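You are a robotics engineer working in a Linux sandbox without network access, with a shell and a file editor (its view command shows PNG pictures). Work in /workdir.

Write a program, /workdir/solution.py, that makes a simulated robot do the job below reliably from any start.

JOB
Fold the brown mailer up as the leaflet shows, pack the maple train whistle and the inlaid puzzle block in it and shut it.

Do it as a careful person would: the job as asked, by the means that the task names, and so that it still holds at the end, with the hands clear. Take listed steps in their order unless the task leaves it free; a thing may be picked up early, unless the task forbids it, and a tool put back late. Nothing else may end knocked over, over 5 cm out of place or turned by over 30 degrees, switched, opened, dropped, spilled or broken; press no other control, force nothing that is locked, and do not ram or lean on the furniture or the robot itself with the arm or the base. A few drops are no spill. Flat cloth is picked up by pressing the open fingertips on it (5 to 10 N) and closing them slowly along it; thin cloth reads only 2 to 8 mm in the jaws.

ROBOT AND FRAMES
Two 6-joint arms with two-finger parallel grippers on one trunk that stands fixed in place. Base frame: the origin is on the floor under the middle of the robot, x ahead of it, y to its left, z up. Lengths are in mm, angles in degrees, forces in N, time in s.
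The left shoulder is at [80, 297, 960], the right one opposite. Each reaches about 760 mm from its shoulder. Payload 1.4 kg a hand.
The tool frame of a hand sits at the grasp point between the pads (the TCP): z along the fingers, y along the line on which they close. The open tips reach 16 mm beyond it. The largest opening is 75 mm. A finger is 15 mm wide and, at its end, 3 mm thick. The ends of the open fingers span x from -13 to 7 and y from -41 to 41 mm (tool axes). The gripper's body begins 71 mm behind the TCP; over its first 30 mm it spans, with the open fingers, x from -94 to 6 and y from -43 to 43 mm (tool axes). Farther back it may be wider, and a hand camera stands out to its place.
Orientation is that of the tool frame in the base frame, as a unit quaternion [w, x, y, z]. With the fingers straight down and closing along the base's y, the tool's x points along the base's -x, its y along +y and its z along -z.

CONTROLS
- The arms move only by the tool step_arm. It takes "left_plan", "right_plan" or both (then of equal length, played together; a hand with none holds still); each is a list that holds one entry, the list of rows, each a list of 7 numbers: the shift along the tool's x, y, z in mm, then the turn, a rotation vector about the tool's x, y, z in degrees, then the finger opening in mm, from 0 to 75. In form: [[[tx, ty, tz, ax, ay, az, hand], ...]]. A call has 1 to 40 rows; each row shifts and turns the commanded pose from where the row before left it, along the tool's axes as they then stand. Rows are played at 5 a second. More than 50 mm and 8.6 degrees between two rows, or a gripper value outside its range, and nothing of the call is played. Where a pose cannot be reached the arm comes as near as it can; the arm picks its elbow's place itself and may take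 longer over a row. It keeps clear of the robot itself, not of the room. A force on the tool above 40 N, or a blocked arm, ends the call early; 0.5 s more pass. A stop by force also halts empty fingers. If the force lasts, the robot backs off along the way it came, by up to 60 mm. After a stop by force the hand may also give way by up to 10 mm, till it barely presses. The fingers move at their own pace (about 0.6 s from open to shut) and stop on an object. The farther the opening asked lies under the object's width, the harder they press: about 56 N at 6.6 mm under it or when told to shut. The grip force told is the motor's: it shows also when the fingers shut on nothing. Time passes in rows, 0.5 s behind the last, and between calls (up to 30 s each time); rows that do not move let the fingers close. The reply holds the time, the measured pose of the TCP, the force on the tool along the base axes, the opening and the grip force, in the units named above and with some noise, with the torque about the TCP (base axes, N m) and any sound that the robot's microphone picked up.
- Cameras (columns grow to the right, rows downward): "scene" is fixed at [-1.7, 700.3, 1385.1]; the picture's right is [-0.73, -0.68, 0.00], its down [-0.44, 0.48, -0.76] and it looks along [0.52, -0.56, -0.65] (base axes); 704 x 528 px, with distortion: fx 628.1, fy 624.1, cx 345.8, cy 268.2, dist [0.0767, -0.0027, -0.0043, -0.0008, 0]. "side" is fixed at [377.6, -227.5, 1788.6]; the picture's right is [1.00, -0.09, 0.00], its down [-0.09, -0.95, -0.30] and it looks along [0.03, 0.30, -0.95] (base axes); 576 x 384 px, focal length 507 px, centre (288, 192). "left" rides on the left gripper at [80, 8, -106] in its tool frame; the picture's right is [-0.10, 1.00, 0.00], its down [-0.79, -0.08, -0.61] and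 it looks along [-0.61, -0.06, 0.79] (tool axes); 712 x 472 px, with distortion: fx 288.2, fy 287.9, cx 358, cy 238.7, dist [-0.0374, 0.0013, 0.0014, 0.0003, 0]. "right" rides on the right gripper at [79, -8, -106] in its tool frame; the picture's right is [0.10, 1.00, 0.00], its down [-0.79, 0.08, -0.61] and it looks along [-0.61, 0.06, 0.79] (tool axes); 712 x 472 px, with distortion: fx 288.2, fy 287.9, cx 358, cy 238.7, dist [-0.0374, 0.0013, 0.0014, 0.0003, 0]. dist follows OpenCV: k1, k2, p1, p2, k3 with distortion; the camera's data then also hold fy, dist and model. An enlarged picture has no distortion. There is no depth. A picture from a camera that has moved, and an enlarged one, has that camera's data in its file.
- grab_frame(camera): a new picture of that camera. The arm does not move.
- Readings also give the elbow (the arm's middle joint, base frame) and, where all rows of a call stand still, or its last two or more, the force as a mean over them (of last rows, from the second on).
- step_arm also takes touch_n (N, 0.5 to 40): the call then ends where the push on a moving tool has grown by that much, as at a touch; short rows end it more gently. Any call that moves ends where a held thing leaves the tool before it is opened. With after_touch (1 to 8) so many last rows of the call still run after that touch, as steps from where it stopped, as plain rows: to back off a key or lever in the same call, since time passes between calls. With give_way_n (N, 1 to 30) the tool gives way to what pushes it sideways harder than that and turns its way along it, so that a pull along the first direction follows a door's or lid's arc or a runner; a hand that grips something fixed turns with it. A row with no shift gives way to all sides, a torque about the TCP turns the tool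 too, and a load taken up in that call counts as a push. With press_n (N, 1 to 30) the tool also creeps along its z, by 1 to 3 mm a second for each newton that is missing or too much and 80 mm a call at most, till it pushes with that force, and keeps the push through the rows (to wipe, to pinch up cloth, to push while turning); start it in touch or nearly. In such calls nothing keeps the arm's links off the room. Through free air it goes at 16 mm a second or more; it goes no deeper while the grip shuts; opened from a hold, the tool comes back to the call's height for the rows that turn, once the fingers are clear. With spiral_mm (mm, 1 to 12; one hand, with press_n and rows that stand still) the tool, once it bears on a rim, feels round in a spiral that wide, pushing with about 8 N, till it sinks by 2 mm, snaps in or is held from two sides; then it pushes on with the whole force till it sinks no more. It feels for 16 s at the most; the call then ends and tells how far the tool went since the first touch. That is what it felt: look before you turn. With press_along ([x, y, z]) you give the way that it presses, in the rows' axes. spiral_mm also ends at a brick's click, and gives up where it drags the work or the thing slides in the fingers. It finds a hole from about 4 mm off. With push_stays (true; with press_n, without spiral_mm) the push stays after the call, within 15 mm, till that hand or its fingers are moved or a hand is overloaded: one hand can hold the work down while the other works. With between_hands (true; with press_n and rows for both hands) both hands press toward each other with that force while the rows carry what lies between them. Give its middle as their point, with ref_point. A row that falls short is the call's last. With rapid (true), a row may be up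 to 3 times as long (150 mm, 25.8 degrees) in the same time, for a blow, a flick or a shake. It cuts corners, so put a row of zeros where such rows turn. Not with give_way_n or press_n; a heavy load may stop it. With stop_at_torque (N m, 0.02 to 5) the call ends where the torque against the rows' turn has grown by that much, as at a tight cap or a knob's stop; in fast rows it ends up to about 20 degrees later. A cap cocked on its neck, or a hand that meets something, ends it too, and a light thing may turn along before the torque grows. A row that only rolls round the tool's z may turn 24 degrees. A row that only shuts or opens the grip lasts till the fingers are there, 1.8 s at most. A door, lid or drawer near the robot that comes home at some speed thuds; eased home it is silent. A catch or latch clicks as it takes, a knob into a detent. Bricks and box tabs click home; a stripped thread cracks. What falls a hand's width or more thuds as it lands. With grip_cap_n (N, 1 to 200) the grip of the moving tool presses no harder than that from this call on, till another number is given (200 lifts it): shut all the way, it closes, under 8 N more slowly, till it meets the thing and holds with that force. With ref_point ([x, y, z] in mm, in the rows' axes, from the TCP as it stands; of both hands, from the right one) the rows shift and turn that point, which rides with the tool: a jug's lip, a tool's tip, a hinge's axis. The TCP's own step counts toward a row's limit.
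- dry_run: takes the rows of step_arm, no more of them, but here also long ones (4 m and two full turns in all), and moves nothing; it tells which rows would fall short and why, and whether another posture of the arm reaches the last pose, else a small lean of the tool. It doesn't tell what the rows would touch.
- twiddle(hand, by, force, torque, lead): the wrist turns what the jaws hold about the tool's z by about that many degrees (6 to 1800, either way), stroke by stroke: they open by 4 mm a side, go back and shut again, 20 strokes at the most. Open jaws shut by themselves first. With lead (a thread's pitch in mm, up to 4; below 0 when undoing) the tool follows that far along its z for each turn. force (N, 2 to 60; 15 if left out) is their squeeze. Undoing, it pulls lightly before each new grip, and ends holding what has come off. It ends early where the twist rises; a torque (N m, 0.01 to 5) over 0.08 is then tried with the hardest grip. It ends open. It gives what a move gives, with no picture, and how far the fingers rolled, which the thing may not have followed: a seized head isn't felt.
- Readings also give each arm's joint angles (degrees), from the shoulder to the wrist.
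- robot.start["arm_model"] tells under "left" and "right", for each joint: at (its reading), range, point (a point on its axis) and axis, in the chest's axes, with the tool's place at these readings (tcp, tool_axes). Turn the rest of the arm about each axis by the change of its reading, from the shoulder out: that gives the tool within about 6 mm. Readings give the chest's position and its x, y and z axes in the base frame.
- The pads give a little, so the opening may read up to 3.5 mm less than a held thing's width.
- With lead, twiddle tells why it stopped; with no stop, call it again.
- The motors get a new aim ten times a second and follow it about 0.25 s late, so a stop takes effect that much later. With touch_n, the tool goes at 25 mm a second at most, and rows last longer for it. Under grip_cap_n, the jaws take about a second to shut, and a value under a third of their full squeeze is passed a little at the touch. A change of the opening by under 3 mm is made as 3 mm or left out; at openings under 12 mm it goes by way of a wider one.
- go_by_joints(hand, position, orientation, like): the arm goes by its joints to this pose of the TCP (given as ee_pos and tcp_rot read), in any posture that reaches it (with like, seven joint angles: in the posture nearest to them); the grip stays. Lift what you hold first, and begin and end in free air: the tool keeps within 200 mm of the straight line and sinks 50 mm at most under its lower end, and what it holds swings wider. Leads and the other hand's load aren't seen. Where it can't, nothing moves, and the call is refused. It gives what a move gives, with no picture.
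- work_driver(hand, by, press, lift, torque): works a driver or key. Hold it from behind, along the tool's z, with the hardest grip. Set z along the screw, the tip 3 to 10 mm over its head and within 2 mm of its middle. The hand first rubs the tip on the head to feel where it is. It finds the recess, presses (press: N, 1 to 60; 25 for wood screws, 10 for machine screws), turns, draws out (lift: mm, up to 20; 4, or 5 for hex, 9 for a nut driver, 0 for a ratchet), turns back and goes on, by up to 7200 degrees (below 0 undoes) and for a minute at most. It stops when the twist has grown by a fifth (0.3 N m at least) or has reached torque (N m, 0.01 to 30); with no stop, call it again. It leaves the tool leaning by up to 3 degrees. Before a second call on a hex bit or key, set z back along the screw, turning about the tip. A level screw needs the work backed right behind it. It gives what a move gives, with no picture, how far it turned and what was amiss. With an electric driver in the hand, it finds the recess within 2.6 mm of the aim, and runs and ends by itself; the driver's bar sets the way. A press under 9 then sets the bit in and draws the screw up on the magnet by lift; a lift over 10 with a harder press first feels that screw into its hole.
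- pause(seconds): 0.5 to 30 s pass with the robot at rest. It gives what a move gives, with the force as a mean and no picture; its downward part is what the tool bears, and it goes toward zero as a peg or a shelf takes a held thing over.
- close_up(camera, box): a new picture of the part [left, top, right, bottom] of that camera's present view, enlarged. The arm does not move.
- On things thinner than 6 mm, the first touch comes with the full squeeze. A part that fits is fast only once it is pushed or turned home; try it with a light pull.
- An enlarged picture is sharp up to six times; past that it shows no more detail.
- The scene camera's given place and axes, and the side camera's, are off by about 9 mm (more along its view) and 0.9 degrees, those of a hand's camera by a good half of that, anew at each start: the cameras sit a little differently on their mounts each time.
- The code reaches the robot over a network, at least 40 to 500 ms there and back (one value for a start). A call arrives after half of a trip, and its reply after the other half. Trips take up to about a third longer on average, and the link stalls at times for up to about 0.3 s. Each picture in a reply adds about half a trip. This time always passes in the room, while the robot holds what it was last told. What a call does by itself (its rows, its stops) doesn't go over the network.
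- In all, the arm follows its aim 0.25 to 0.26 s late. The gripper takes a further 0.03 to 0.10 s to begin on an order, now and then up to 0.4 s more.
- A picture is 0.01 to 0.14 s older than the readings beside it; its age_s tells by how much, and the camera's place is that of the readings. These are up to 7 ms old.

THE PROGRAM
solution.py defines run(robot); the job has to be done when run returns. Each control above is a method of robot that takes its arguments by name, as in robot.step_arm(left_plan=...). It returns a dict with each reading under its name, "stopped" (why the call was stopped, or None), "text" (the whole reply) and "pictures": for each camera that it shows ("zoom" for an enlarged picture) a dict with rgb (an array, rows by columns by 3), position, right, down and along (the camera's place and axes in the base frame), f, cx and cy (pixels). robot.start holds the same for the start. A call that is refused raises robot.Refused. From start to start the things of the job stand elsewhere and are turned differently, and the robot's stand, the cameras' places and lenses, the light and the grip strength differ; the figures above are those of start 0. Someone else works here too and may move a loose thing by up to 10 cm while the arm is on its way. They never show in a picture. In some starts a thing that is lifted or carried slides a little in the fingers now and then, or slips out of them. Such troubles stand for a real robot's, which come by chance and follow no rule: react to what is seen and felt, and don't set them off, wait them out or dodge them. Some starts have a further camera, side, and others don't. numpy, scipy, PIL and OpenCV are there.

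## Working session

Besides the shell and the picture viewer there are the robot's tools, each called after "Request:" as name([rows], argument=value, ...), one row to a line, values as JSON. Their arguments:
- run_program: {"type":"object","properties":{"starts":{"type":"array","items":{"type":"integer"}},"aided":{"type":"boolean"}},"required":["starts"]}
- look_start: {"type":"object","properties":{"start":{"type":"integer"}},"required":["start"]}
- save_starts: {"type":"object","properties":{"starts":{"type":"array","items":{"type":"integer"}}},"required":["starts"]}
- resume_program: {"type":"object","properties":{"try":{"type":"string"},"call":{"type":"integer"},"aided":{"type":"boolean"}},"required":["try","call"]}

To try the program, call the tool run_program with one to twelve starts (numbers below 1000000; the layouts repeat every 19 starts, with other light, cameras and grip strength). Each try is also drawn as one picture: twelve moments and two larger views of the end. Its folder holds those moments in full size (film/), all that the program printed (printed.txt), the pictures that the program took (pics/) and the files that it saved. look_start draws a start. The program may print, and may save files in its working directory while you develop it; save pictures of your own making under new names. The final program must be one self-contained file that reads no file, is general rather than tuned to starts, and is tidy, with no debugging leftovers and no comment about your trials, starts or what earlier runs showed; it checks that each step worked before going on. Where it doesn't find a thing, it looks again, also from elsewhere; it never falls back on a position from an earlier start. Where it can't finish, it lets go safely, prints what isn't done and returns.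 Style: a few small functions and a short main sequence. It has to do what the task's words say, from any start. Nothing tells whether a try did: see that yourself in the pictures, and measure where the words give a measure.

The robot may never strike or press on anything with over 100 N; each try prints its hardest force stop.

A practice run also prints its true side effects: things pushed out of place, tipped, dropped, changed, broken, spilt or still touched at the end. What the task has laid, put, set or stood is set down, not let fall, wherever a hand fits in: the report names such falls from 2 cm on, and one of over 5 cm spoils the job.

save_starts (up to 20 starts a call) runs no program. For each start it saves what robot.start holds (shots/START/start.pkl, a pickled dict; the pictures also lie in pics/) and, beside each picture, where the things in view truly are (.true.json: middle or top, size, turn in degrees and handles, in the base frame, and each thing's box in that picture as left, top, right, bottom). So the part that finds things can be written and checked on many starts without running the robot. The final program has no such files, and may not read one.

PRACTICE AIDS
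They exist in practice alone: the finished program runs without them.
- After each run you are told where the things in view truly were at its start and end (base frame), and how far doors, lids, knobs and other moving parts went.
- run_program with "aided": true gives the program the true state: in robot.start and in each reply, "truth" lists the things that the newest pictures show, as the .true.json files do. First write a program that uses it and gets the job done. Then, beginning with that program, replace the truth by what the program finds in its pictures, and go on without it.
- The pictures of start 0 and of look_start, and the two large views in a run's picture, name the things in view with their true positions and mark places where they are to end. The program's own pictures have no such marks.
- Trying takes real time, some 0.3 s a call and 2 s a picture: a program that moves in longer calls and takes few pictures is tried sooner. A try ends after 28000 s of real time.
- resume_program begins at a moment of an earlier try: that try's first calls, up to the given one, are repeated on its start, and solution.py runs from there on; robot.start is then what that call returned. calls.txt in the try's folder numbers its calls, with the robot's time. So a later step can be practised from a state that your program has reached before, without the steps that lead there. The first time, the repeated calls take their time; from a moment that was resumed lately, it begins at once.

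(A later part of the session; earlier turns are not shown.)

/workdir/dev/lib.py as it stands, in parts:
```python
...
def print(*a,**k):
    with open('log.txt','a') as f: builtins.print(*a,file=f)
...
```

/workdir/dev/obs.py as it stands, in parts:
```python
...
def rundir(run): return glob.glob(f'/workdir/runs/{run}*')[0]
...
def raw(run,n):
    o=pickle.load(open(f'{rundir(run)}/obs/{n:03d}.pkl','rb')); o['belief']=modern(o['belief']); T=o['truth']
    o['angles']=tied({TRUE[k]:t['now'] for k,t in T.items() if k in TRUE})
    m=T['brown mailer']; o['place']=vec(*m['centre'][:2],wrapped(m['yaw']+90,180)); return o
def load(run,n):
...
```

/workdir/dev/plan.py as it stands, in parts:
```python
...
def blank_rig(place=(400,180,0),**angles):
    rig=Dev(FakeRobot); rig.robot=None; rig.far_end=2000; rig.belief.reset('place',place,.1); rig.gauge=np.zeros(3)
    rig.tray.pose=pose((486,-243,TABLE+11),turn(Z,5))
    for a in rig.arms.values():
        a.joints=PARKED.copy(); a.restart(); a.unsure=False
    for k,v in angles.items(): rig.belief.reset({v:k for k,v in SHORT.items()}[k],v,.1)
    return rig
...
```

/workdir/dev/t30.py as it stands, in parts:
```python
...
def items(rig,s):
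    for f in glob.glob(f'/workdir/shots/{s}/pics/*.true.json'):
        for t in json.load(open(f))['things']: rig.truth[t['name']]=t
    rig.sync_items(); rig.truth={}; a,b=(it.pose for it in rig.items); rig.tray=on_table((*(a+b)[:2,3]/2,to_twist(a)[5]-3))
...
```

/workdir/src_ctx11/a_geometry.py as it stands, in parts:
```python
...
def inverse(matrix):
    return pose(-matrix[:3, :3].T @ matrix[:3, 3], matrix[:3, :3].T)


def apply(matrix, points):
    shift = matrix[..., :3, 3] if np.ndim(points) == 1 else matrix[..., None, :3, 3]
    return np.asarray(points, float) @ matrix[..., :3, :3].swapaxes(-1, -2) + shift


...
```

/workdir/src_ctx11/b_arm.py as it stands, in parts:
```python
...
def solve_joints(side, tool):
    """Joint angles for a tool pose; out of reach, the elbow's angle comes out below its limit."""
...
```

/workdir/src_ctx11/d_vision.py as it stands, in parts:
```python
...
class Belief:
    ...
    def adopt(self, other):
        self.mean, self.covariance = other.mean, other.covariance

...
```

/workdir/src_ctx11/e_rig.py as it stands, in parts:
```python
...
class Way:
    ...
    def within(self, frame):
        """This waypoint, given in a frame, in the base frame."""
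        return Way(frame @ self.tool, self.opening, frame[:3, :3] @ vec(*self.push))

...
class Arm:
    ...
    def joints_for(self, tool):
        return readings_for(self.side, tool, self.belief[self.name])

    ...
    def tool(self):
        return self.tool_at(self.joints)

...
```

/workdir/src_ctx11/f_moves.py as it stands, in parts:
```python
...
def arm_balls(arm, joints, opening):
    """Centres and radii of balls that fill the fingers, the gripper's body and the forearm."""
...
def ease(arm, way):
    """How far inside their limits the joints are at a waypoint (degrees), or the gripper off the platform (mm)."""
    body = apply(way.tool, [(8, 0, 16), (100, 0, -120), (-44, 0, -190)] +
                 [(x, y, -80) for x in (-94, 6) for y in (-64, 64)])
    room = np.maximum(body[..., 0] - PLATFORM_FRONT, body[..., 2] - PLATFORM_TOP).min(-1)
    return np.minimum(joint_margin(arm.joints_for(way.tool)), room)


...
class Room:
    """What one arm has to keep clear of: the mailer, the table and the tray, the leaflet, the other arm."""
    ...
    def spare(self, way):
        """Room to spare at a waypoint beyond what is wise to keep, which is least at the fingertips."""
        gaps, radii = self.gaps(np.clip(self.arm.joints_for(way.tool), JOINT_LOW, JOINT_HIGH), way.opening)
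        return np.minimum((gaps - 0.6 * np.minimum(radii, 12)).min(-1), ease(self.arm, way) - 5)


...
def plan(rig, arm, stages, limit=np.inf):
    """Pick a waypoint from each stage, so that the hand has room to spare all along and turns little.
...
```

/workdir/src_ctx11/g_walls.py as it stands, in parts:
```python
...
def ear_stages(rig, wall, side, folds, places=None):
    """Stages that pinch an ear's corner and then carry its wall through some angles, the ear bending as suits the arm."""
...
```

```bash
cd /workdir/runs; f(){ sed -E 's/F=8[0-9] B=8[0-9] //; s/LO=90 LT=[0-9]+ LI=[0-9]+ Lf=90 Lb=90 //' | grep -v 'latch room' | cut -c1-200; }; for s in 48 51; do echo == $s; awk '/MARK side left/{f=1} f' 064_start$s/log.txt | f | sed -n '9,48p'; done
```

```text
== 48
[433] shut l[-64.8  44.2  30.4] F[-2  0  1] w2/57 Rf=95 Rb=90 | [382. 198.  -4.] z742 t0
[438] t=1463 seen 0.63 LO=89 Rf=96 Rb=90 | [378. 197.  -4.] 
[444] t=1483 seen 0.66 LO=89 Rf=95 Rb=91 | [363. 173.  20.] 
side [10.  2.  7. 32. 41. 29. 21. 13. 15. 14. 13. 12. 12. 11. 12.  5. 12. 14.] 4.130038919172714
[446] glance 329/379 [ 2.  -0.8  0.4] 
[450] under r[   0.9 -208.    13.8] F[ 0 -1  0] w0/44 Rf=95 Rb=90 | [366. 173.  20.] z759 t9
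[452] over r[ -1.8 -80.2  59.4] F[ 0 -2  2] w56/0 RO=90 RT=69 RI=12 Rf=95 Rb=91 | [365. 176.  20.] z741 t0
[453] shut r[  1.6 -94.8  17.2] F[3 2 0] w8/57 l[-60.7  44.1  30.3] F[-1  3  8] w2/57 RO=90 RT=69 RI=112 Rf=90 Rb=90 | [366. 176.  21.] z741 t0
MARK squeezed right 453 t=1507 RO=90 RT=69 RI=112 Rf=90 Rb=90 | [366. 176.  21.] z741 t0 05:04
[454] lean 0 r[  0.2 -94.6  15.6] F[2 0 7] w8/57 RO=90 RT=68 RI=112 Rf=90 Rb=90 | [366. 176.  21.] z742 t0
[455] lean 4 r[ -0.7 -94.   15.1] F[-5 -6 12] w9/57 RO=90 RT=70 RI=110 Rf=90 Rb=90 | [366. 176.  21.] z741 t0
[456] lean 8 r[  0.2 -93.8  14.4] F[ -9 -12  14] w10/57 RO=90 RT=74 RI=107 Rf=90 Rb=90 | [367. 177.  21.] z741 t0
[458] out r[ -5.5 -97.3  81.1] F[-1 -1 -2] w28/0 RO=90 RT=70 RI=109 Rf=90 Rb=90 | [367. 177.  21.] z742 t0
[463] t=1539 seen 0.59 F=91 B=87 LO=91 RO=88 RI=90 Rf=95 Rb=91 | [363. 176.  21.] 
MARK side right 463 t=1539 RO=90 RT=70 RI=108 Rf=90 Rb=90 | [367. 176.  21.] z742 t0 05:05
[465] away l[-59.3  64.8  68.2] F[-1 -1 -2] w32/0 RO=90 RT=70 RI=108 Rf=90 Rb=90 | [367. 176.  21.] z741 t0
[473] t=1576 seen 0.61 F=91 B=87 LO=91 RO=89 | [364. 175.  21.] 
--- drag [380.  65. -30.]
[476] glance 94/111 [-1.1  0.4 -0.5] 
!! reach 477 (-2, 0, 'right', [23.0, 75.0, 28.0, 73.0, 14.0, -83.0])
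pinch right [-6.  9.  9.  9.  8.  9. 11.  9. 16.  8. 22.  9. 21.  9. 10.] 8.6
[483] shut r[ 71.8 -67.6 119.3] F[3 0 0] w2/57 RO=90 RT=70 RI=107 Rf=90 Rb=90 | [377. 180.  21.] z742 t0
[484] dragged r[ 76.4 -50.4 118.7] F[2 2 0] w2/57 RO=90 RT=70 RI=106 Rf=90 Rb=90 | [407.  77. -29.] z745 t2
[486] away r[  76.  -136.2  134.1] F[ 0  3 -2] w32/0 RO=90 RT=70 RI=106 Rf=90 Rb=90 | [408.  76. -30.] z741 t0
[494] t=1642 seen 0.63 LO=91 RO=89 | [402.  74. -30.] 
--- drag [380.  65. -30.]
[496] glance 65/90 [0.2 0.3 1.5] 
pinch right [16. 13.  9.  9. 15.  9. 14.  9. 13.  9. 12.  9. 11.  9. 10.] 0.6
[502] shut r[ 63.9 -67.4 106.7] F[ 0 -1  1] w2/57 RO=90 RT=70 RI=106 Rf=90 Rb=90 | [411.  75. -30.] z742 t0
[503] dragged r[ 65.1 -66.9 107.4] F[ 1  1 -2] w2/57 RO=52 RT=51 RI=64 Rf=89 Rb=89 | [391.  66. -30.] z742 t0
[505] away r[  63.4 -147.2  131.3] F[ 0  2 -2] w32/0 RO=52 RT=51 RI=64 Rf=89 Rb=89 | [391.  66. -30.] z741 t0
[513] t=1701 seen 0.53 LO=89 RO=52 | [384.  64. -30.] ?RI=90/57
MARK turned 513 t=1701 RO=52 RT=51 RI=64 Rf=89 Rb=89 | [391.  66. -30.] z741 t0 05:06
--- press_rims
rim [8. 6. 6. 6. 6. 6. 6. 6. 6. 6. 6. 6. 6. 6. 6. 6. 6. 6. 6. 8.] 22.71105010762785
[515] !! ASTRAY glance 8.0 357.0 ?RI=90/57
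[523] t=1748 seen 0.53 LO=89 RO=52 | [384.  64. -30.] ?RI=90/57
--- press_rims
rim [8. 6. 6. 6. 6. 6. 6. 6. 6. 6. 6. 6. 6. 6. 6. 6. 6. 6. 6. 8.] 22.89354635401059
[525] !! ASTRAY glance 25.0 334.0 ?RI=90/57
== 51
[393] shut l[-61.7  44.9  33.8] F[2 0 0] w2/59 Rf=90 Rb=92 | [385. 220.   4.] z742 t0
[398] t=1539 seen 0.64 LO=89 Rf=90 Rb=93 | [381. 212.   4.] 
[404] t=1561 seen 0.57 LO=89 Rf=90 Rb=93 | [365. 203.  20.] 
side [13.  5.  8. 35. 40. 29. 22. 14. 16. 15. 14. 13. 13. 12.  8. -1.  8. 11.] 5.228460392679685
[406] glance 303/358 [ 3.6 -0.5  1.4] 
[411] under r[   2.9 -209.3   10.1] F[2 0 0] w0/45 Rf=90 Rb=92 | [370. 211.  20.] z759 t9
[413] over r[ -1.4 -81.8  60. ] F[1 0 3] w57/0 RO=90 RT=70 RI=12 Rf=90 Rb=92 | [371. 212.  21.] z742 t1
[414] shut r[ -2.7 -96.   16.6] F[-5 -3  1] w8/59 l[-59.2  43.8  33.3] F[-1  1  6] w2/59 RO=90 RT=73 RI=108 Rf=90 Rb=90 | [371. 212.  21.] z741 t0
MARK squeezed right 414 t=1592 RO=90 RT=73 RI=108 Rf=90 Rb=90 | [371. 212.  21.] z741 t0 05:05
[415] lean 0 r[ -4.7 -94.8  14.4] F[-4 -3  9] w8/59 RO=90 RT=73 RI=108 Rf=90 Rb=90 | [371. 212.  21.] z741 t0
[416] lean 4 r[ -6.7 -92.7  14.5] F[-5 -5 12] w9/59 RO=90 RT=74 RI=107 Rf=90 Rb=90 | [371. 212.  21.] z741 t0
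[418] out r[ -9.4 -98.7  79.2] F[ 1  0 -2] w28/0 RO=90 RT=70 RI=109 Rf=90 Rb=90 | [371. 212.  21.] z742 t0
[423] t=1626 seen 0.54 LO=89 RO=88 RI=90 Rf=90 Rb=92 | [365. 204.  20.] 
MARK side right 423 t=1626 RO=90 RT=70 RI=108 Rf=90 Rb=90 | [371. 211.  21.] z742 t0 05:06
[425] away l[-60.5  67.6  69.5] F[ 0  0 -1] w33/0 RO=90 RT=70 RI=108 Rf=90 Rb=90 | [371. 211.  21.] z741 t0
[433] t=1668 seen 0.68 LO=89 RO=89 | [366. 203.  20.] 
--- drag [380.  65. -30.]
[436] glance 66/143 [-1.2 -0.7 -0.4] 
pinch right [ 8. 13.  9.  9. 11.  8. 15.  8. 20.  8. 26.  8. 19.  8.  8.] 0.8
[443] shut r[ 63.1 -66.7 114.1] F[-3 -1  0] w2/59 RO=90 RT=70 RI=108 Rf=90 Rb=90 | [371. 211.  21.] z742 t0
[444] dragged r[ 63.  -70.1 113.8] F[ 1  2 -2] w2/59 RO=90 RT=70 RI=107 Rf=90 Rb=90 | [383.  76. -28.] z745 t2
[446] away r[  63.7 -151.7  135.8] F[ 0  1 -2] w32/0 RO=90 RT=70 RI=107 Rf=90 Rb=90 | [383.  75. -29.] z741 t0
[454] t=1743 seen 0.62 LO=88 RO=89 | [377.  65. -29.] !! off [-0.7 -4.3  0.5] 
MARK turned 454 t=1743 RO=90 RT=70 RI=107 Rf=90 Rb=90 | [383.  75. -29.] z741 t0 05:06
--- press_rims
rim [7. 6. 6. 6. 6. 6. 6. 6. 6. 6. 6. 6. 6. 6. 6. 6. 6. 6. 6. 7.] 2.7093330394868254
[456] glance 211/316 [1.2 0.6 0.5] !! off [-1.1 -4.2  0.4] 
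[462] rim r[ -0.5 -97.5  86.5] F[ 0  1 -1] w50/0 RO=90 RT=70 RI=107 Rf=90 Rb=90 | [383.  75. -29.] z741 t0
rim [9. 7. 7. 7. 7. 7. 7. 7. 7. 7. 7. 7. 7. 7. 7. 7. 7. 7. 7. 9.] 1.6408556382184512
[465] glance 86/208 [ 1.2  0.7 -0.6] !! off [-1.6 -4.2  0.5] 
[469] rim l[-1.6 89.2 88. ] F[ 0  0 -1] w50/0 RO=90 RT=70 RI=107 Rf=90 Rb=90 | [383.  75. -29.] z741 t0
[477] t=1834 seen 0.65 LO=88 RO=89 | [377.  65. -29.] !! off [ 0.1 -4.7  0.6] 
--- press_rims
rim [7. 6. 6. 6. 6. 6. 6. 6. 6. 6. 6. 6. 6. 6. 6. 6. 6. 6. 6. 7.] 2.5761407384070902
[479] glance 202/324 [1.4 0.5 0.4] !! off [-0.7 -4.6  0.5] 
[483] rim r[ -0.7 -98.   85.1] F[ 0  0 -1] w50/0 RO=90 RT=70 RI=106 Rf=90 Rb=90 | [383.  75. -29.] z741 t0
rim [8. 7. 7. 7. 7. 7. 7. 7. 7. 7. 7. 7. 7. 7. 7. 7. 7. 7. 7. 9.] 1.7902715192983298
[486] glance 93/209 [0.9 0.3 0. ] !! off [-1.  -4.5  0.5] 
[490] rim l[-3.5 88.9 85.6] F[ 0  0 -2] w50/0 RO=90 RT=70 RI=106 Rf=90 Rb=90 | [383.  75. -29.] z741 t0
[498] t=1922 seen 0.66 LO=88 RO=89 | [378.  65. -29.] !! off [ 0.3 -4.7  0.7] 
```

```bash
cd /workdir/runs; f(){ sed -E 's/F=8[0-9] B=8[0-9] //; s/LO=90 LT=[0-9]+ LI=[0-9]+ Lf=90 Lb=90 //' | grep -v 'latch room' | cut -c1-200; }; for s in 39 40 41 44 45; do echo == $s; awk '/MARK side left/{f=1} /MARK side right/{f=0} f' 064_start$s/log.txt | grep -E '^side|over|shut r|lean|regrip|click' | f ; done
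```

```text
== 39
side [31. 23. 23. 33. 40. 28. 19. 12. 15. 13. 12. 11. 11. 11. 11. 11. 11. 14.] 3.2569224003492487
[420] over r[ -1.5 -79.5  62.8] F[ 0 -2  2] w57/0 RO=90 RT=62 RI=13 Rf=95 Rb=92 | [358. 171.  20.] z742 t0
[421] shut r[  0.4 -95.7  21.2] F[3 2 2] w8/55 l[-63.4  43.1  33.1] F[-2  2  9] w2/57 RO=90 RT=70 RI=110 Rf=90 Rb=90 | [358. 172.  21.] z742 t0
[422] lean 0 r[ -1.  -95.9  20. ] F[0 0 9] w8/55 RO=90 RT=70 RI=110 Rf=90 Rb=90 | [358. 171.  21.] z741 t0
[423] lean 4 r[ -1.3 -96.4  19.5] F[-5 -6 13] w9/57 RO=90 RT=72 RI=108 Rf=90 Rb=90 | [359. 171.  21.] z741 t0
[424] lean 8 r[ -0.4 -96.9  19.3] F[ -8 -10  15] w10/57 RO=90 RT=75 RI=105 Rf=90 Rb=90 | [359. 172.  21.] z741 t0
   >> 425 heard: click, click
[425] lean 12 r[  0.8 -97.3  18.7] F[ -7 -11  17] w11/57 RO=90 RT=80 RI=101 Rf=90 Rb=90 | [360. 173.  21.] z741 t0
== 40
side [23.  8. 11. 32. 41. 28. 20. 13. 16. 15. 14. 12. 12. 12. 12. 12. 12. 15.] 3.271256208002555
[397] over r[ -2.7 -83.7  53.3] F[ 0 -2  3] w57/0 RO=90 RT=81 RI=11 Rf=96 Rb=93 | [354. 174.  20.] z741 t0
[398] shut r[ -3.  -94.6   8.3] F[ 3  2 -1] w8/42 l[-57.5  32.7  32.9] F[-2  2  5] w2/55 RO=90 RT=73 RI=107 Rf=90 Rb=90 | [355. 174.  21.] z742 t0
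[399] lean 0 r[ -4.4 -94.5   7.1] F[2 1 7] w8/42 RO=90 RT=73 RI=107 Rf=90 Rb=90 | [355. 174.  20.] z741 t0
[400] lean 4 r[ -5.  -94.3   6.5] F[-4 -5 11] w9/44 RO=90 RT=75 RI=105 Rf=90 Rb=90 | [355. 174.  20.] z741 t0
[401] lean 8 r[ -2.2 -93.2   6.2] F[ -8 -12  13] w10/49 RO=90 RT=77 RI=103 Rf=90 Rb=90 | [357. 177.  21.] z742 t0
[402] lean 12 r[  0.8 -92.3   5.8] F[ -9 -16  15] w11/55 RO=90 RT=79 RI=101 Rf=90 Rb=90 | [359. 180.  22.] z742 t0
[405] regrip r[ -5.8 -93.4  14.3] F[2 1 0] w8/55 RO=90 RT=77 RI=104 Rf=90 Rb=90 | [358. 176.  20.] z743 t1
[406] lean 0 r[ -7.1 -93.9  12.6] F[-1 -1 11] w8/55 RO=90 RT=77 RI=104 Rf=90 Rb=90 | [358. 176.  20.] z742 t1
[407] lean 4 r[ -7.7 -93.4  11.7] F[-2 -4 13] w9/55 RO=90 RT=79 RI=102 Rf=90 Rb=90 | [358. 176.  20.] z741 t0
   >> 408 heard: click, click
[408] lean 8 r[ -6.1 -93.1  11.5] F[ -8 -11  16] w10/55 RO=90 RT=81 RI=100 Rf=90 Rb=90 | [359. 178.  21.] z741 t0
== 41
side [ 5.  1.  4. 38. 46. 28. 19. 11. 13. 12. 11. 11. 11. 11. 11.  3. 11. 12.] 5.457709816213192
[387] over r[ -1.4 -84.   58.7] F[ 1 -1  3] w57/0 RO=90 RT=70 RI=12 Rf=98 Rb=90 | [367. 208.  21.] z741 t0
[388] shut r[ -1.3 -95.9  14.3] F[1 1 0] w8/50 l[-56.7  44.5  32.9] F[-1  1  3] w3/51 RO=90 RT=70 RI=110 Rf=90 Rb=90 | [367. 209.  21.] z742 t0
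[389] lean 0 r[ -3.7 -94.4  11.8] F[3 2 8] w8/51 RO=90 RT=70 RI=110 Rf=90 Rb=90 | [367. 209.  21.] z742 t0
[390] lean 4 r[ -5.2 -93.7  10.4] F[-4 -5 11] w9/51 RO=90 RT=72 RI=108 Rf=90 Rb=90 | [367. 209.  21.] z741 t0
[391] lean 8 r[ -3.5 -92.4   9.9] F[-7 -9 13] w10/51 RO=90 RT=74 RI=106 Rf=90 Rb=90 | [369. 211.  21.] z742 t0
== 44
side [25. 23. 23. 32. 41. 28. 20. 12. 15. 13. 13. 12. 12. 11. 12. 12. 12. 14.] 3.209266296999387
[430] over r[  0.1 -87.8  46.9] F[-3 -2  3] w56/0 RO=90 RT=92 RI=9 Rf=92 Rb=93 | [370. 177.  21.] z741 t0
[431] shut r[ -0.  -95.8   6.9] F[3 2 0] w8/54 l[-59.2  40.5  31.9] F[-1  3  9] w2/56 RO=90 RT=71 RI=109 Rf=90 Rb=90 | [370. 178.  21.] z742 t0
[432] lean 0 r[ -1.9 -95.4   5.1] F[1 0 7] w8/54 RO=90 RT=71 RI=109 Rf=90 Rb=90 | [370. 178.  21.] z741 t0
[433] lean 4 r[ -3.6 -93.7   4.3] F[-4 -4 11] w9/55 RO=90 RT=72 RI=108 Rf=90 Rb=90 | [370. 178.  21.] z741 t0
[434] lean 8 r[ -3.  -93.2   4. ] F[ -7 -10  13] w9/55 RO=90 RT=74 RI=106 Rf=90 Rb=90 | [371. 178.  21.] z742 t0
[435] lean 12 r[  1.2 -90.8   3.6] F[-10 -15  15] w11/56 RO=90 RT=75 RI=105 Rf=90 Rb=90 | [374. 183.  22.] z742 t0
[438] regrip r[ -3.6 -95.8  10.7] F[-1 -1  0] w8/56 RO=90 RT=77 RI=103 Rf=90 Rb=90 | [374. 178.  21.] z742 t1
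[439] lean 0 r[ -5.5 -96.1   7.6] F[-2 -1 11] w8/56 RO=90 RT=77 RI=103 Rf=90 Rb=90 | [373. 178.  20.] z742 t1
[440] lean 4 r[ -7.  -94.    7.2] F[-3 -4 13] w8/56 RO=90 RT=79 RI=102 Rf=90 Rb=90 | [373. 178.  20.] z741 t0
   >> 441 heard: click, click
[441] lean 8 r[ -4.7 -92.3   6.8] F[ -7 -10  15] w10/56 RO=90 RT=81 RI=100 Rf=90 Rb=90 | [375. 181.  21.] z741 t0
== 45
side [11. 13. 23. 34. 43. 32. 18. 11. 13. 12. 11. 11. 10. 10. 10. 10. 10. 12.] 3.5495981481968752
[392] over r[ -5.  -85.1  52.8] F[ 1 -2  3] w57/0 RO=90 RT=81 RI=11 Rf=94 Rb=92 | [366. 178.  21.] z741 t0
[393] shut r[ -5.7 -94.8   7.2] F[3 2 0] w8/56 l[-58.5  31.2  33. ] F[-2  3  7] w2/58 RO=90 RT=70 RI=110 Rf=90 Rb=90 | [366. 179.  21.] z742 t0
[394] lean 0 r[ -7.3 -95.    5.6] F[2 0 7] w8/56 RO=90 RT=70 RI=110 Rf=90 Rb=90 | [366. 179.  21.] z742 t0
[395] lean 4 r[ -8.4 -94.5   4.8] F[-5 -5 11] w9/58 RO=90 RT=72 RI=109 Rf=90 Rb=90 | [366. 179.  21.] z741 t0
[396] lean 8 r[ -6.4 -93.7   4.6] F[ -8 -11  13] w10/58 RO=90 RT=73 RI=108 Rf=90 Rb=90 | [368. 180.  22.] z741 t0
[397] lean 12 r[ -0.5 -90.7   4.4] F[-10 -17  15] w10/58 RO=90 RT=74 RI=106 Rf=90 Rb=90 | [372. 185.  23.] z742 t0
[400] regrip r[ -7.9 -94.7  13.4] F[0 0 0] w8/58 RO=90 RT=70 RI=110 Rf=90 Rb=90 | [371. 181.  21.] z743 t1
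[401] lean 0 r[ -8.8 -95.6  11.3] F[ 1  1 12] w8/58 RO=90 RT=70 RI=110 Rf=90 Rb=90 | [371. 181.  21.] z743 t1
[402] lean 4 r[-10.2 -93.9  10.4] F[-3 -4 14] w8/58 RO=90 RT=72 RI=108 Rf=90 Rb=90 | [371. 181.  21.] z742 t0
[403] lean 8 r[ -9.1 -93.9  10.2] F[-6 -9 16] w9/58 RO=90 RT=74 RI=106 Rf=90 Rb=90 | [371. 182.  21.] z741 t0
[404] lean 12 r[ -5.5 -92.4   9.7] F[ -9 -14  18] w12/58 RO=90 RT=79 RI=101 Rf=90 Rb=90 | [373. 185.  22.] z741 t0
```

```bash
cd /workdir/runs; grep -n -B12 -A10 'stopped in row' 064_start51/log.txt | cut -c1-220 | head -40; echo; grep -n -m3 -B6 'RW=' 064_start46/log.txt | cut -c1-220 | head -20
```

```text
30-[59] leant l[ 84.  105.4  25.5] F[-1  3 12] w51/6 Lb=57 | [299. 221.  -6.] z742 t0
31-[68] t=242 seen 0.94 Lb=25 | [296. 215.  -6.] 
32---- raise_wall back
33-[70] glance 20/53 [-0.1 -0.  -2.2] 
34-pinch left [16.  4. 13. 13. 13. 13. 13. 13. 13.] 0.4
35-[77] shut l[ 84.8 120.4  16. ] F[1 2 0] w2/59 Lb=28 | [300. 220.  -5.] z742 t0
36-[78] dragged l[ 84.8 119.3  16.2] F[1 2 0] w2/59 Lb=28 | [299. 217.   5.] z742 t0
37-[80] away l[ 70.4 158.   38.2] F[ 1  0 -2] w32/0 Lb=27 | [300. 217.   5.] z742 t0
38-[88] t=305 seen 0.91 Lb=26 | [296. 212.   4.] 
39---- raise_wall back
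40-[90] glance 287/306 [ 1.3 -0.4 -1. ] 
41-pinch left [-3. -4.  4. 19. 19. 19. 16. 12.  6.] 20.1
42:   >> 96 stopped in row 3 (left hand): the force on the tool passed its limit at 40 N (the readings are from after the stop); the commanded pose is now the measured one
43:   >> 97 stopped in row 4 (left hand): the force on the tool passed its limit at 40 N (the readings are from after the stop); the commanded pose is now the measured one
44:   >> 98 stopped in row 4 (left hand): the force on the tool passed its limit at 40 N (the readings are from after the stop); the commanded pose is now the measured one
45-[99] shut l[ 67.5 101.2  34.8] F[1 0 0] w2/38 Lb=63 | [293. 200.   8.] z742 t0
46-[100] fold 84 l[24.5 98.3 25.2] F[-2  2  9] w2/38 B=80 LO=8 Lf=7 Lb=31 | [328. 177.  24.] z754 t7
47-[104] away l[ 18.6 121.2  65.3] F[ 2 -1 -1] w32/0 B=40 Lb=33 | [328. 173.  27.] z741 t0
48-resync left [ 0.3 -0.6  0.2 -0.1  0.1  0.2]
49-[113] t=404 seen 0.79 B=39 Lb=30 | [325. 168.  26.] 
50---- raise_wall back
51-[115] glance 28/42 [-0.   0.1  0.1] 
52-pinch left [ 8. 13. 14. 15. 15. 15. 15. 15. 15.] 0.3
53-[119] shut l[ 65.8 118.2  29.5] F[1 1 0] w2/59 B=39 Lb=33 | [329. 171.  28.] z743 t1
54-[120] dragged l[ 66.5 117.7  30.1] F[-2 -1  1] w2/59 B=39 Lb=33 | [327. 204.  13.] z743 t1

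108-[274] glance 82/82 [ 0.1 -0.7 -0.3] 
109-[278] swept r[-39.7 -63.   33.2] F[-1 -4  1] w0/45 F=85 B=81 Lb=-8 Rf=162 Rb=-13 | [400. 251.   2.] z741 t0
110-[284] t=937 seen 0.69 F=86 B=79 Lb=-10 Rf=98 Rb=-14 | [400. 245.   1.] 
111---- fold_ear right back
112-ear [17.  4. 17. 10. 12. 14. 14.  5.  0. 11. 16.] 11.137880626473398
113-[286] glance 124/137 [ 1.6 -1.7  1.2] 
114:[293] swept r[ 71.8 -96.2  41.8] F[ -1 -10   2] w0/44 F=87 B=96 Lb=-8 Rf=97 Rb=14 RW=28 | [398. 267.   6.] z741 t0
115:[299] t=1002 seen 0.67 F=87 B=83 lid=4 Lb=-10 Rf=97 RW=14 | [391. 250.  -0.] 
116---- fold_ear right back
117-ear [30. 21. 24. 26. 22. 24. 11.  2.  2. 18. 22.] 6.467139354347845
118-[301] glance 181/196 [ 1.9 -0.8  0. ] 
119:[305] swept r[ 46.  -60.5  36.9] F[-2 -3  1] w0/42 F=87 B=75 Lb=-8 Rf=97 Rb=151 RW=13 | [391. 255.   1.] z741 t0
```

```bash
cd /workdir/dev; cat obs.py; cat t27.py; cat ed.py; sed -n '92,101p' ../runs/064_start51/calls.txt | cut -c1-250; ls ../runs/064_start51; cat ../runs/064_start51/printed.txt | tail -5
```

```text
"""recorded pictures with their truth"""
from plan import *
import types
@cache
def rundir(run): return glob.glob(f'/workdir/runs/{run}*')[0]
@cache
def files(d):
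    ns=sorted(int(f[:-4]) for f in os.listdir(d+'/obs')); fs=sorted((f for f in glob.glob(d+'/pics/*.png') if not os.path.basename(f).startswith('000')),key=lambda f:int(os.path.basename(f).split('_')[0]))
    assert len(fs)>=len(ns),(len(fs),len(ns))
    return dict(zip(ns,fs[-len(ns):]))
def modern(old):
    if 'shake' not in old.slots: return old
    b=Belief(); i=np.concatenate([old.slots[k] for k in b.slots]); j=np.concatenate([b.slots[k][:len(old.slots[k])] for k in b.slots])
    b.mean[j]=old.mean[i]; b.covariance[np.ix_(j,j)]=old.covariance[np.ix_(i,i)]; return b
def raw(run,n):
    o=pickle.load(open(f'{rundir(run)}/obs/{n:03d}.pkl','rb')); o['belief']=modern(o['belief']); T=o['truth']
    o['angles']=tied({TRUE[k]:t['now'] for k,t in T.items() if k in TRUE})
    m=T['brown mailer']; o['place']=vec(*m['centre'][:2],wrapped(m['yaw']+90,180)); return o
def load(run,n):
    o=raw(run,n); cam=o['camera']; data=dict(o['data']); data['rgb']=cv2.imread(files(rundir(run))[n])[...,::-1].copy()
    b=o['belief']; arms={}
    for side in HAND:
        a=arms[HAND[side]]=Arm.__new__(Arm); a.side,a.name,a.belief,a.reading,a.width,a.load=side,HAND[side],b,o['reading'][side],o['width'][side],np.zeros((0,4)); a.joints=solve_joints(side,a.reading)
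    p=o['pic']=Picture(cam,data,arms.get(cam)); o['arms']=arms
    for a in arms.values():
        if a.name!=cam:
            c,r=arm_balls(a,a.joints,a.width); p.block(apply(inverse(b.camera(p)),c),r)
    return o
def numbers(run): return sorted(int(f[:-4]) for f in os.listdir(rundir(run)+'/obs'))
@cache
def heads(run): return [(n,(o:=pickle.load(open(f'{rundir(run)}/obs/{n:03d}.pkl','rb')))['camera'],o['why']) for n in numbers(run)]
def truthful(o):
    b=copy.deepcopy(o['belief']); b.reset('place',o['place'],.5)
    for k,v in o['angles'].items(): b.reset(k,v,.3)
    return b
def draw(pic,b=None,k=1,gamma=1,outline=None,block=False):
    im=(255*(pic.data['rgb'][...,::-1]/255.)**gamma).astype(np.uint8)
    if block: im[pic.blocked>0]=im[pic.blocked>0]//2+(60,0,0)
    im=cv2.resize(im,None,fx=k,fy=k,interpolation=cv2.INTER_CUBIC)
    if b is not None or outline is not None:
        ol=outline or b.outline(pic); ol.weights=ol.weights*pic.shows(ol.pixels); ol=ol.seen(); ev=evidence(pic,ol)
        for i,q in enumerate(ol.pixels): cv2.circle(im,tuple(np.round((q+.5)*k-.5).astype(int)),1,(0,0,255) if ev[i]<0 else (0,200,0) if ol.free[i] else (255,120,0),-1)
    return im
def sheet(ims,c,name='m',scale=1):
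    h=max(i.shape[0] for i in ims); w=max(i.shape[1] for i in ims); ims=[cv2.copyMakeBorder(i,0,h-i.shape[0],0,w-i.shape[1],0) for i in ims]
    while len(ims)%c: ims.append(ims[0]*0)
    im=np.vstack([np.hstack(ims[i:i+c]) for i in range(0,len(ims),c)])
    cv2.imwrite(f'/workdir/my/{name}.png',cv2.resize(im,None,fx=scale,fy=scale,interpolation=cv2.INTER_AREA))
def label(im,t): cv2.putText(im,str(t),(4,18),0,0.6,(0,0,255),2); return im
RUNS=[os.path.basename(d) for d in sorted(glob.glob('/workdir/runs/'+os.environ.get('RUN','064')+'*'))]
"""dry run of the whole job on a layout"""
from plan import *
import json,core,time
def dry(s):
    rig=blank_rig(LAY[s]); T={}
    for f in glob.glob(f'/workdir/shots/{s}/pics/*.true.json'):
        for t in json.load(open(f))['things']: rig.truth[t['name']]=t
    rig.sync_items(); rig.truth={}; a,b=(it.pose for it in rig.items); rig.tray.pose=on_table((*(a+b)[:2,3]/2,to_twist(a)[5]+87))@pose(11*Z); core.get_bearings=lambda rig:None
    xs=apply(rig.belief.place,SAMPLE_POINT)[:,0]; rig.near_end,rig.far_end=xs.min(),xs.max()+5
    os.makedirs(f'/tmp/dry/{s}',exist_ok=True); os.chdir(f'/tmp/dry/{s}'); open('log.txt','w'); t=time.time()
    try: (raise_walls if os.environ.get('W') else steps)(rig)
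    except Unfinished as e: log('UNFINISHED',e)
    print(s,round(time.time()-t),'s',rig.n,'calls',flush=True)
for s in sys.argv[1:]: dry(int(s))
import os; os.chdir('/workdir')
def sub(f,a,b,n=1):
    f=find(f); t=open(f).read(); assert t.count(a)>=1,(f,a); open(f,'w').write(t.replace(a,b) if n==0 else t.replace(a,b,n))
def cut(f,a,b,new=''):
    f=find(f); t=open(f).read(); i=t.index(a); j=t.index(b,i) if b else len(t); open(f,'w').write(t[:i]+new+t[j:])
def find(f):
    import glob
    return f if '/' in f else glob.glob(f'src/{f}_*.py')[0]
92 316.5 s step_arm
93 317.9 s step_arm
94 319.3 s step_arm
95 320.6 s step_arm
96 322.3 s step_arm
97 324.2 s step_arm
98 325.9 s step_arm
99 328.6 s step_arm
100 333.5 s step_arm
101 359.5 s pause
calls.txt
film
film.png
log.txt
marks.pkl
obs
pics
printed.txt
solution.py
trim.txt
UNFINISHED the side walls' tabs have not all clicked home F=88 B=88 RO=90 RT=70 RI=106 Rf=90 Rb=90 | [383.  75. -29.] z741 t0
```

```bash
cd /workdir/dev; cat plan.py; cat > t52.py <<'E'
from obs import *
def rig_at(run,n):
    o=raw(run,n); rig=blank_rig(o['place']); rig.belief.adopt(o['belief']); rig.belief.free=o['belief'].free
    m=pickle.loads(pickle.load(open(rundir(run)+'/marks.pkl','rb'))['begun']); rig.tray,rig.far_end,rig.near_end=m['tray'],m['far_end'],m['near_end']
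    for side,a in rig.arms.items():
        a.reading=o['reading'][side]; a.joints=a.goal=a.command=solve_joints(side,a.reading); a.width=o['width'][side]; a.opening=0 if a.width<12 else min(a.width,75)
    return rig
def why(rig,arm,found,stages):
    for w,s,p in zip(found.ways,stages,found.spares):
        pl=rig.belief.place if s.place is None else s.place
        r=Room(rig,arm,pl,s.angles,s.touching); w=w.within(pl); r.spare(w); k=min(r.last,key=r.last.get)
        print(round(p),k,round(r.last[k]),'ease',round(ease(arm,w)),arm.joints_for(w.tool).round())
if __name__=='__main__':
    rig=rig_at('064_start51',90); now=rig.belief['back']; folds=np.r_[now:146:14,153]
    st=ear_stages(rig,'back',LEFT,folds); f=plan(rig,rig.left,st,limit=25); why(rig,rig.left,f,st); print(rig.far_end,rig.near_end,rig.belief['place'],rig.left.joints)
E
python3 t52.py
```

```text
"""offline feasibility helpers"""
import sys; sys.path.insert(0,'/workdir/dev')
from harness import *
LAY=[(315,253,-24),(330,99,-13),(371,273,8),(468,237,37),(332,276,16),(389,175,-37),(397,57,-13),(264,111,3),(329,240,22),(409,166,8),(467,205,32),(356,51,-6),(367,205,-21),(299,222,-5),(303,160,7),(418,30,4),(325,108,4),(472,242,-39),(276,164,26)]
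def PL(x,y,h): return pose((x,y,TABLE),turn(Z,h))
FLAT={k:0. for k in HINGES}
E0=np.zeros(15)
def margin(side,tool): return joint_margin(readings_for(side,tool,E0))
_c={}
def cloud(g):
    g=round(g)
    if g not in _c:
        P=model.gripper_parts(g); _c[g]=(np.vstack([P['f+'][::3],P['f-'][::3]]),np.vstack([P[k][::2] for k in model.BODY]))
    return _c[g]
def dist(name,M,pts):
    L=apply(inverse(M),pts); d2=outside_by(name,L); dz=abs(L[:,2]-1.5)-1.5
    return np.where((d2<0)&(dz<0),np.maximum(d2,dz),np.hypot(np.maximum(d2,0),np.maximum(dz,0))).min()
def gaps(tool,g,ang,touching=()):
    "tool in box frame"
    f,b=(apply(tool,c) for c in cloud(g)); al=np.vstack([f,b]); out={'table':al[:,2].min()}
    for k,M in panel_poses(np.eye(4),ang).items(): out[k]=dist(k,M,b if k in touching else al)
    return out
def worst(d): k=min(d,key=d.get); return round(d[k]),SHORT.get(k,k)
def platform(tool):
    body=apply(tool,[(8,0,16),(100,0,-120),(-44,0,-190)]+[(x,y,-80) for x in(-94,6) for y in(-64,64)])
    return np.maximum(body[:,0]-160,body[:,2]-872).min()
def grasp(sx,side,r,d,phi,flip):
    c,s=cos_sin(phi)
    return pose((sx*(59+r),side*(95+d),1.5),axes_from(-vec(sx*c,side*s,0),flip*vec(sx*s,-side*c,0)))
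class FakeRobot:
    start=pickle.load(open('/workdir/shots/9/start.pkl','rb'))
def blank_rig(place=(400,180,0),**angles):
    rig=Dev(FakeRobot); rig.robot=None; rig.far_end=2000; rig.belief.reset('place',place,.1); rig.gauge=np.zeros(3)
    rig.tray.pose=pose((486,-243,TABLE+11),turn(Z,5))
    for a in rig.arms.values():
        a.joints=PARKED.copy(); a.restart(); a.unsure=False
    for k,v in angles.items(): rig.belief.reset({v:k for k,v in SHORT.items()}[k],v,.1)
    return rig
def why(rig,arm,stages,p):
    out=[]
    for st,w in zip(stages,p.ways):
        pl=rig.belief.place if st.place is None else st.place; r=Room(rig,arm,pl,st.angles,st.touching); w=w.within(pl); s=r.spare(w)
        q=arm.joints_for(w.tool); m=np.minimum(q-JOINT_LOW,JOINT_HIGH-q); d={**r.last,f'j{m.argmin()+1}':m.min()-5,'plat':ease(arm,w)-4.99}; k=min(d,key=d.get)
        out.append(f'{s:.0f}{SHORT.get(k,k)[:4]}')
    return ' '.join(out)
-3 table 11 ease 2 [-16.  72.  55.  85.  78. -27.]
-4 table -4 ease 8 [-14.  69.  66.  79.  73. -28.]
4 left wing 19 ease 9 [-11.  65.  69.  78.  75. -23.]
19 left wing 19 ease 28 [-12.  48.  91.  59.  74. -24.]
19 left wing 19 ease 46 [-13.  34. 110.  41.  72. -26.]
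19 left wing 19 ease 46 [-15.  21. 128.  23.  70. -28.]
16 left wing 16 ease 32 [-19.  13. 142.   8.  62. -36.]
12 left wing 12 ease 21 [-25.   9. 153.  -8.  53. -45.]
6 table 6 ease 12 [-32.  12. 162. -24.  41. -57.]
589.0589418622769 166.45697371769825 [296.2 211.8   4.4] [-16.1  70.8  55.4  81.3  78.  -26.7]
```

```bash
cd /workdir/dev; cat > t53.py <<'E'
from t52 import *
rig=rig_at('064_start51',90); now=rig.belief['back']; folds=np.r_[now:146:14,153]
st=ear_stages(rig,'back',LEFT,folds); f=plan(rig,rig.left,st,limit=25)
for w in f.ways[:4]:
    w=w.within(rig.belief.place); c,r=arm_balls(rig.left,rig.left.joints_for(w.tool),w.opening); g=c[:,2]-TABLE-r; i=g.argsort()[:3]
    print(i,g[i],r[i],apply(inverse(w.tool),c[i]).round().tolist(),apply(w.tool,FINGERTIP),w.tool[:3,2].round(2).tolist())
E
python3 t53.py; grep -c . ../runs/064_start51/trim.txt; head -4 ../runs/064_start51/trim.txt; sed -n '90,91p' ../runs/064_start51/calls.txt
```

```text
[1 3 0] [11.8 14.5 15.4] [2. 3. 2.] [[-2.0, 17.0, 14.0], [-12.0, 18.0, 3.0], [6.0, 17.0, 14.0]] [384.6 367.1 763. ] [-0.47, -0.4, -0.79]
[1 3 0] [-1.3  1.2  2.2] [2. 3. 2.] [[-2.0, 17.0, 14.0], [-12.0, 18.0, 3.0], [6.0, 17.0, 14.0]] [369.3 337.1 751.1] [-0.46, -0.47, -0.75]
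[ 1 17  3] [22.6 23.4 25.3] [2. 2. 3.] [[-2.0, 1.0, 14.0], [-2.0, -1.0, 14.0], [-12.0, 2.0, 3.0]] [370.3 324.6 767. ] [-0.47, -0.4, -0.79]
[ 1 17  0] [29.2 30.1 31.1] [2. 2. 2.] [[-2.0, 1.0, 14.0], [-2.0, -1.0, 14.0], [6.0, 1.0, 14.0]] [363.4 324.1 771.9] [-0.26, -0.39, -0.88]
31
1 -5.0 36.85 107.65 32.66 89.18 -14.1 0.33 0.62 -0.55 0.33 0.43 -0.14 1.0 0.98 -1.0 -0.77 -0.48 -0.96
1 -4.85 37.16 107.16 33.12 89.31 -14.02 0.07 0.47 -0.08 -0.13 0.27 0.1 1.0 0.31 0.51 -0.97 -0.97 -0.6
1 -35.3 60.59 87.71 66.16 32.31 -53.93 0.03 0.3 0.11 -0.29 0.29 -0.08 0.86 0.58 -1.0 1.0 -0.96 -0.79
1 -16.19 71.42 55.68 85.35 77.98 -26.66 0.08 1.95 0.15 5.8 -0.16 -0.21 0.55 -0.26 0.99 0.75 -0.81 -0.3
90 313.4 s grab_frame
91 315.1 s step_arm
```

```bash
cd /workdir/runs; for d in 064_start*; do awk -v d=$d '{m=0; for(i=8;i<=13;i++){v=$i<0?-$i:$i; if(v>m)m=v}; if(m>1.8) print d,NR,$1,"q",$2,$3,$4,$5,$6,$7,"| d",$8,$9,$10,$11,$12,$13}' $d/trim.txt; done; cat 064_start*/trim.txt | wc -l; cat 064_start*/trim.txt | awk '$5>72{print $5,$11,$9}' | sort -n | tr '\n' ';'; cd ../dev; python3 -c "
import pickle; s=pickle.load(open('/workdir/shots/9/start.pkl','rb')); print([j['range'] for j in s['arm_model']['left']['joints']] if 'joints' in s['arm_model']['left'] else s['arm_model']['left'])"
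```

```text
064_start39 23 -1 q 22.58 73.03 32.25 73.1 14.52 -80.44 | d -0.41 -3.36 5.55 -2.91 -0.39 0.11
064_start40 7 -1 q 27.14 77.58 51.54 -35.89 3.0 6.63 | d 0.18 1.12 -0.09 -2.6 -0.13 2.43
064_start40 26 -1 q 14.45 65.26 41.06 70.37 80.36 -80.06 | d 0.15 1.4 -2.1 1.01 -0.39 -0.2
064_start41 22 -1 q 28.2 63.48 50.77 40.99 17.25 -67.18 | d 0.22 -1.92 3.17 -2.72 0.15 0.7
064_start41 25 -1 q 28.99 46.98 81.52 38.49 90.67 -5.64 | d 0.21 -0.08 1.99 -1.38 0.4 0.36
064_start41 26 -1 q 53.34 47.05 70.06 45.19 108.46 -17.63 | d 0.25 -0.91 1.83 -1.06 0.66 0.68
064_start41 27 -1 q 18.7 62.2 46.98 67.95 91.6 -9.67 | d -0.16 -2.34 3.21 -1.7 0.13 0.3
064_start41 28 -1 q 18.34 62.58 52.45 62.1 91.6 -10.03 | d -0.21 -0.82 3.1 -2.04 0.12 -0.01
064_start41 29 -1 q 49.55 62.32 40.52 76.98 83.77 -17.73 | d 0.24 -2.43 3.25 -1.63 0.26 0.58
064_start41 35 -1 q 30.33 42.0 49.55 67.7 55.15 -57.28 | d 0.16 -1.36 2.01 -1.09 0.54 0.28
064_start41 38 -1 q 21.61 68.25 60.06 33.16 27.06 21.46 | d 0.11 -2.48 3.15 -1.97 0.58 0.7
064_start44 4 1 q -21.77 72.72 52.9 84.96 66.24 -19.1 | d 0.22 0.1 0.6 4.11 0.01 0.07
064_start44 7 -1 q 24.95 75.17 32.03 59.41 9.83 -73.46 | d -0.21 0.72 -3.5 3.56 -0.38 -1.5
064_start44 29 -1 q -0.89 60.5 57.08 61.99 90.23 -102.14 | d -0.28 -0.21 -1.81 0.48 0.2 -0.05
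064_start44 38 1 q 22.69 41.08 41.64 83.84 62.8 -65.3 | d 0.12 -0.79 1.55 2.53 -0.35 0.21
064_start44 39 -1 q 17.97 72.72 51.25 45.67 24.97 16.06 | d -0.47 1.76 -2.64 1.62 0.78 -0.84
064_start45 22 -1 q 14.9 24.48 133.7 -35.7 29.46 -24.51 | d 0.63 0.83 0.49 -1.95 0.17 1.17
064_start45 24 -1 q 24.54 10.72 134.4 37.29 89.06 -15.34 | d 2.3 0.47 1.0 -1.03 -0.46 1.56
064_start45 25 -1 q 21.13 16.98 134.29 33.25 83.39 -18.85 | d 1.94 0.35 0.27 -1.04 -0.17 0.83
064_start46 15 -1 q 27.78 68.51 52.91 33.23 51.49 78.68 | d 0.56 -2.05 1.21 -0.36 0.4 0.18
064_start48 6 1 q -40.61 38.0 123.4 25.59 25.79 -39.96 | d 0.58 0.05 1.22 -2.27 -0.81 1.96
064_start48 11 1 q -37.26 47.05 115.62 40.99 23.37 -46.88 | d 0.54 0.02 0.67 -1.82 -0.79 1.24
064_start48 25 -1 q 23.41 74.62 30.0 72.91 14.07 -82.52 | d -0.26 -1.49 2.44 -0.38 -0.45 -0.7
064_start51 4 1 q -16.19 71.42 55.68 85.35 77.98 -26.66 | d 0.08 1.95 0.15 5.8 -0.16 -0.21
064_start51 18 1 q -21.46 67.15 45.97 82.83 74.32 47.72 | d 0.01 -1.76 2.32 5.1 0.16 -0.26
268
72.19 0.23 0.5;72.35 -0.36 0.61;72.68 0.19 0.07;72.82 -0.06 0.98;72.91 -0.38 -1.49;72.95 0.46 0.24;72.97 -0.14 -0.96;73.1 -2.91 -3.36;73.44 0.37 1.41;73.61 -0.17 0.7;73.74 0.39 0.63;73.84 -0.26 -0.83;74.16 0.23 1.29;74.36 0.49 0.6;74.62 -0.01 0.78;75.02 0.81 0.71;75.55 0.17 1.04;75.78 0.58 0.68;76.02 -0.02 0.41;76.52 -0.12 -0.8;76.63 0.64 0.15;76.98 -1.63 -2.43;77.89 0.24 0.58;78.12 0.31 0.25;79.14 0.58 1.42;79.33 0.36 1.39;79.82 -0.57 0.21;81.16 -0.24 0.96;81.49 -0.58 0.57;82.2 -0.55 -0.31;82.83 5.1 -1.76;82.85 -0.44 -0.75;82.96 0.28 0.63;83.84 2.53 -0.79;84.26 -0.05 -0.13;84.89 0.61 0.6;84.96 4.11 0.1;85.35 5.8 1.95;86.93 0.98 0.8;87.0 0.38 0.43;{'at': [30.53, 14.71, 0.0, 93.98, 71.04, 89.58, 30.38], 'range': [[-148.0, 173.0], [-88.0, 118.0], [0.0, 0.0], [2.0, 175.0], [-88.0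, 88.0], [2.0, 178.0], [-118.0, 118.0]], 'point': [[60.0, 300.0, -40.9], [77.2, 289.8, 0.0], [77.2, 289.8, 0.0], [134.9, 255.8, 255.4], [351.4, 128.1, 233.7], [385.8, 107.9, 159.9], [351.8, 127.6, 124.4]], 'axis': [[0.0, 0.0, -1.0], [0.508, 0.8614, 0.0], [0.0, 0.0, 0.0], [0.508, 0.8614, 0.0], [0.508, 0.8614, 0.0], [0.8614, -0.508, 0.0049], [-0.0005, 0.0088, 1.0]], 'slides': [False, False, False, False, False, False, False], 'tcp': [307.8, 126.6, -6.6], 'tool_axes': [[-1.0, 0.0027, -0.0005], [0.0027, 1.0, -0.0088], [0.0005, -0.0088, -1.0]]}
```

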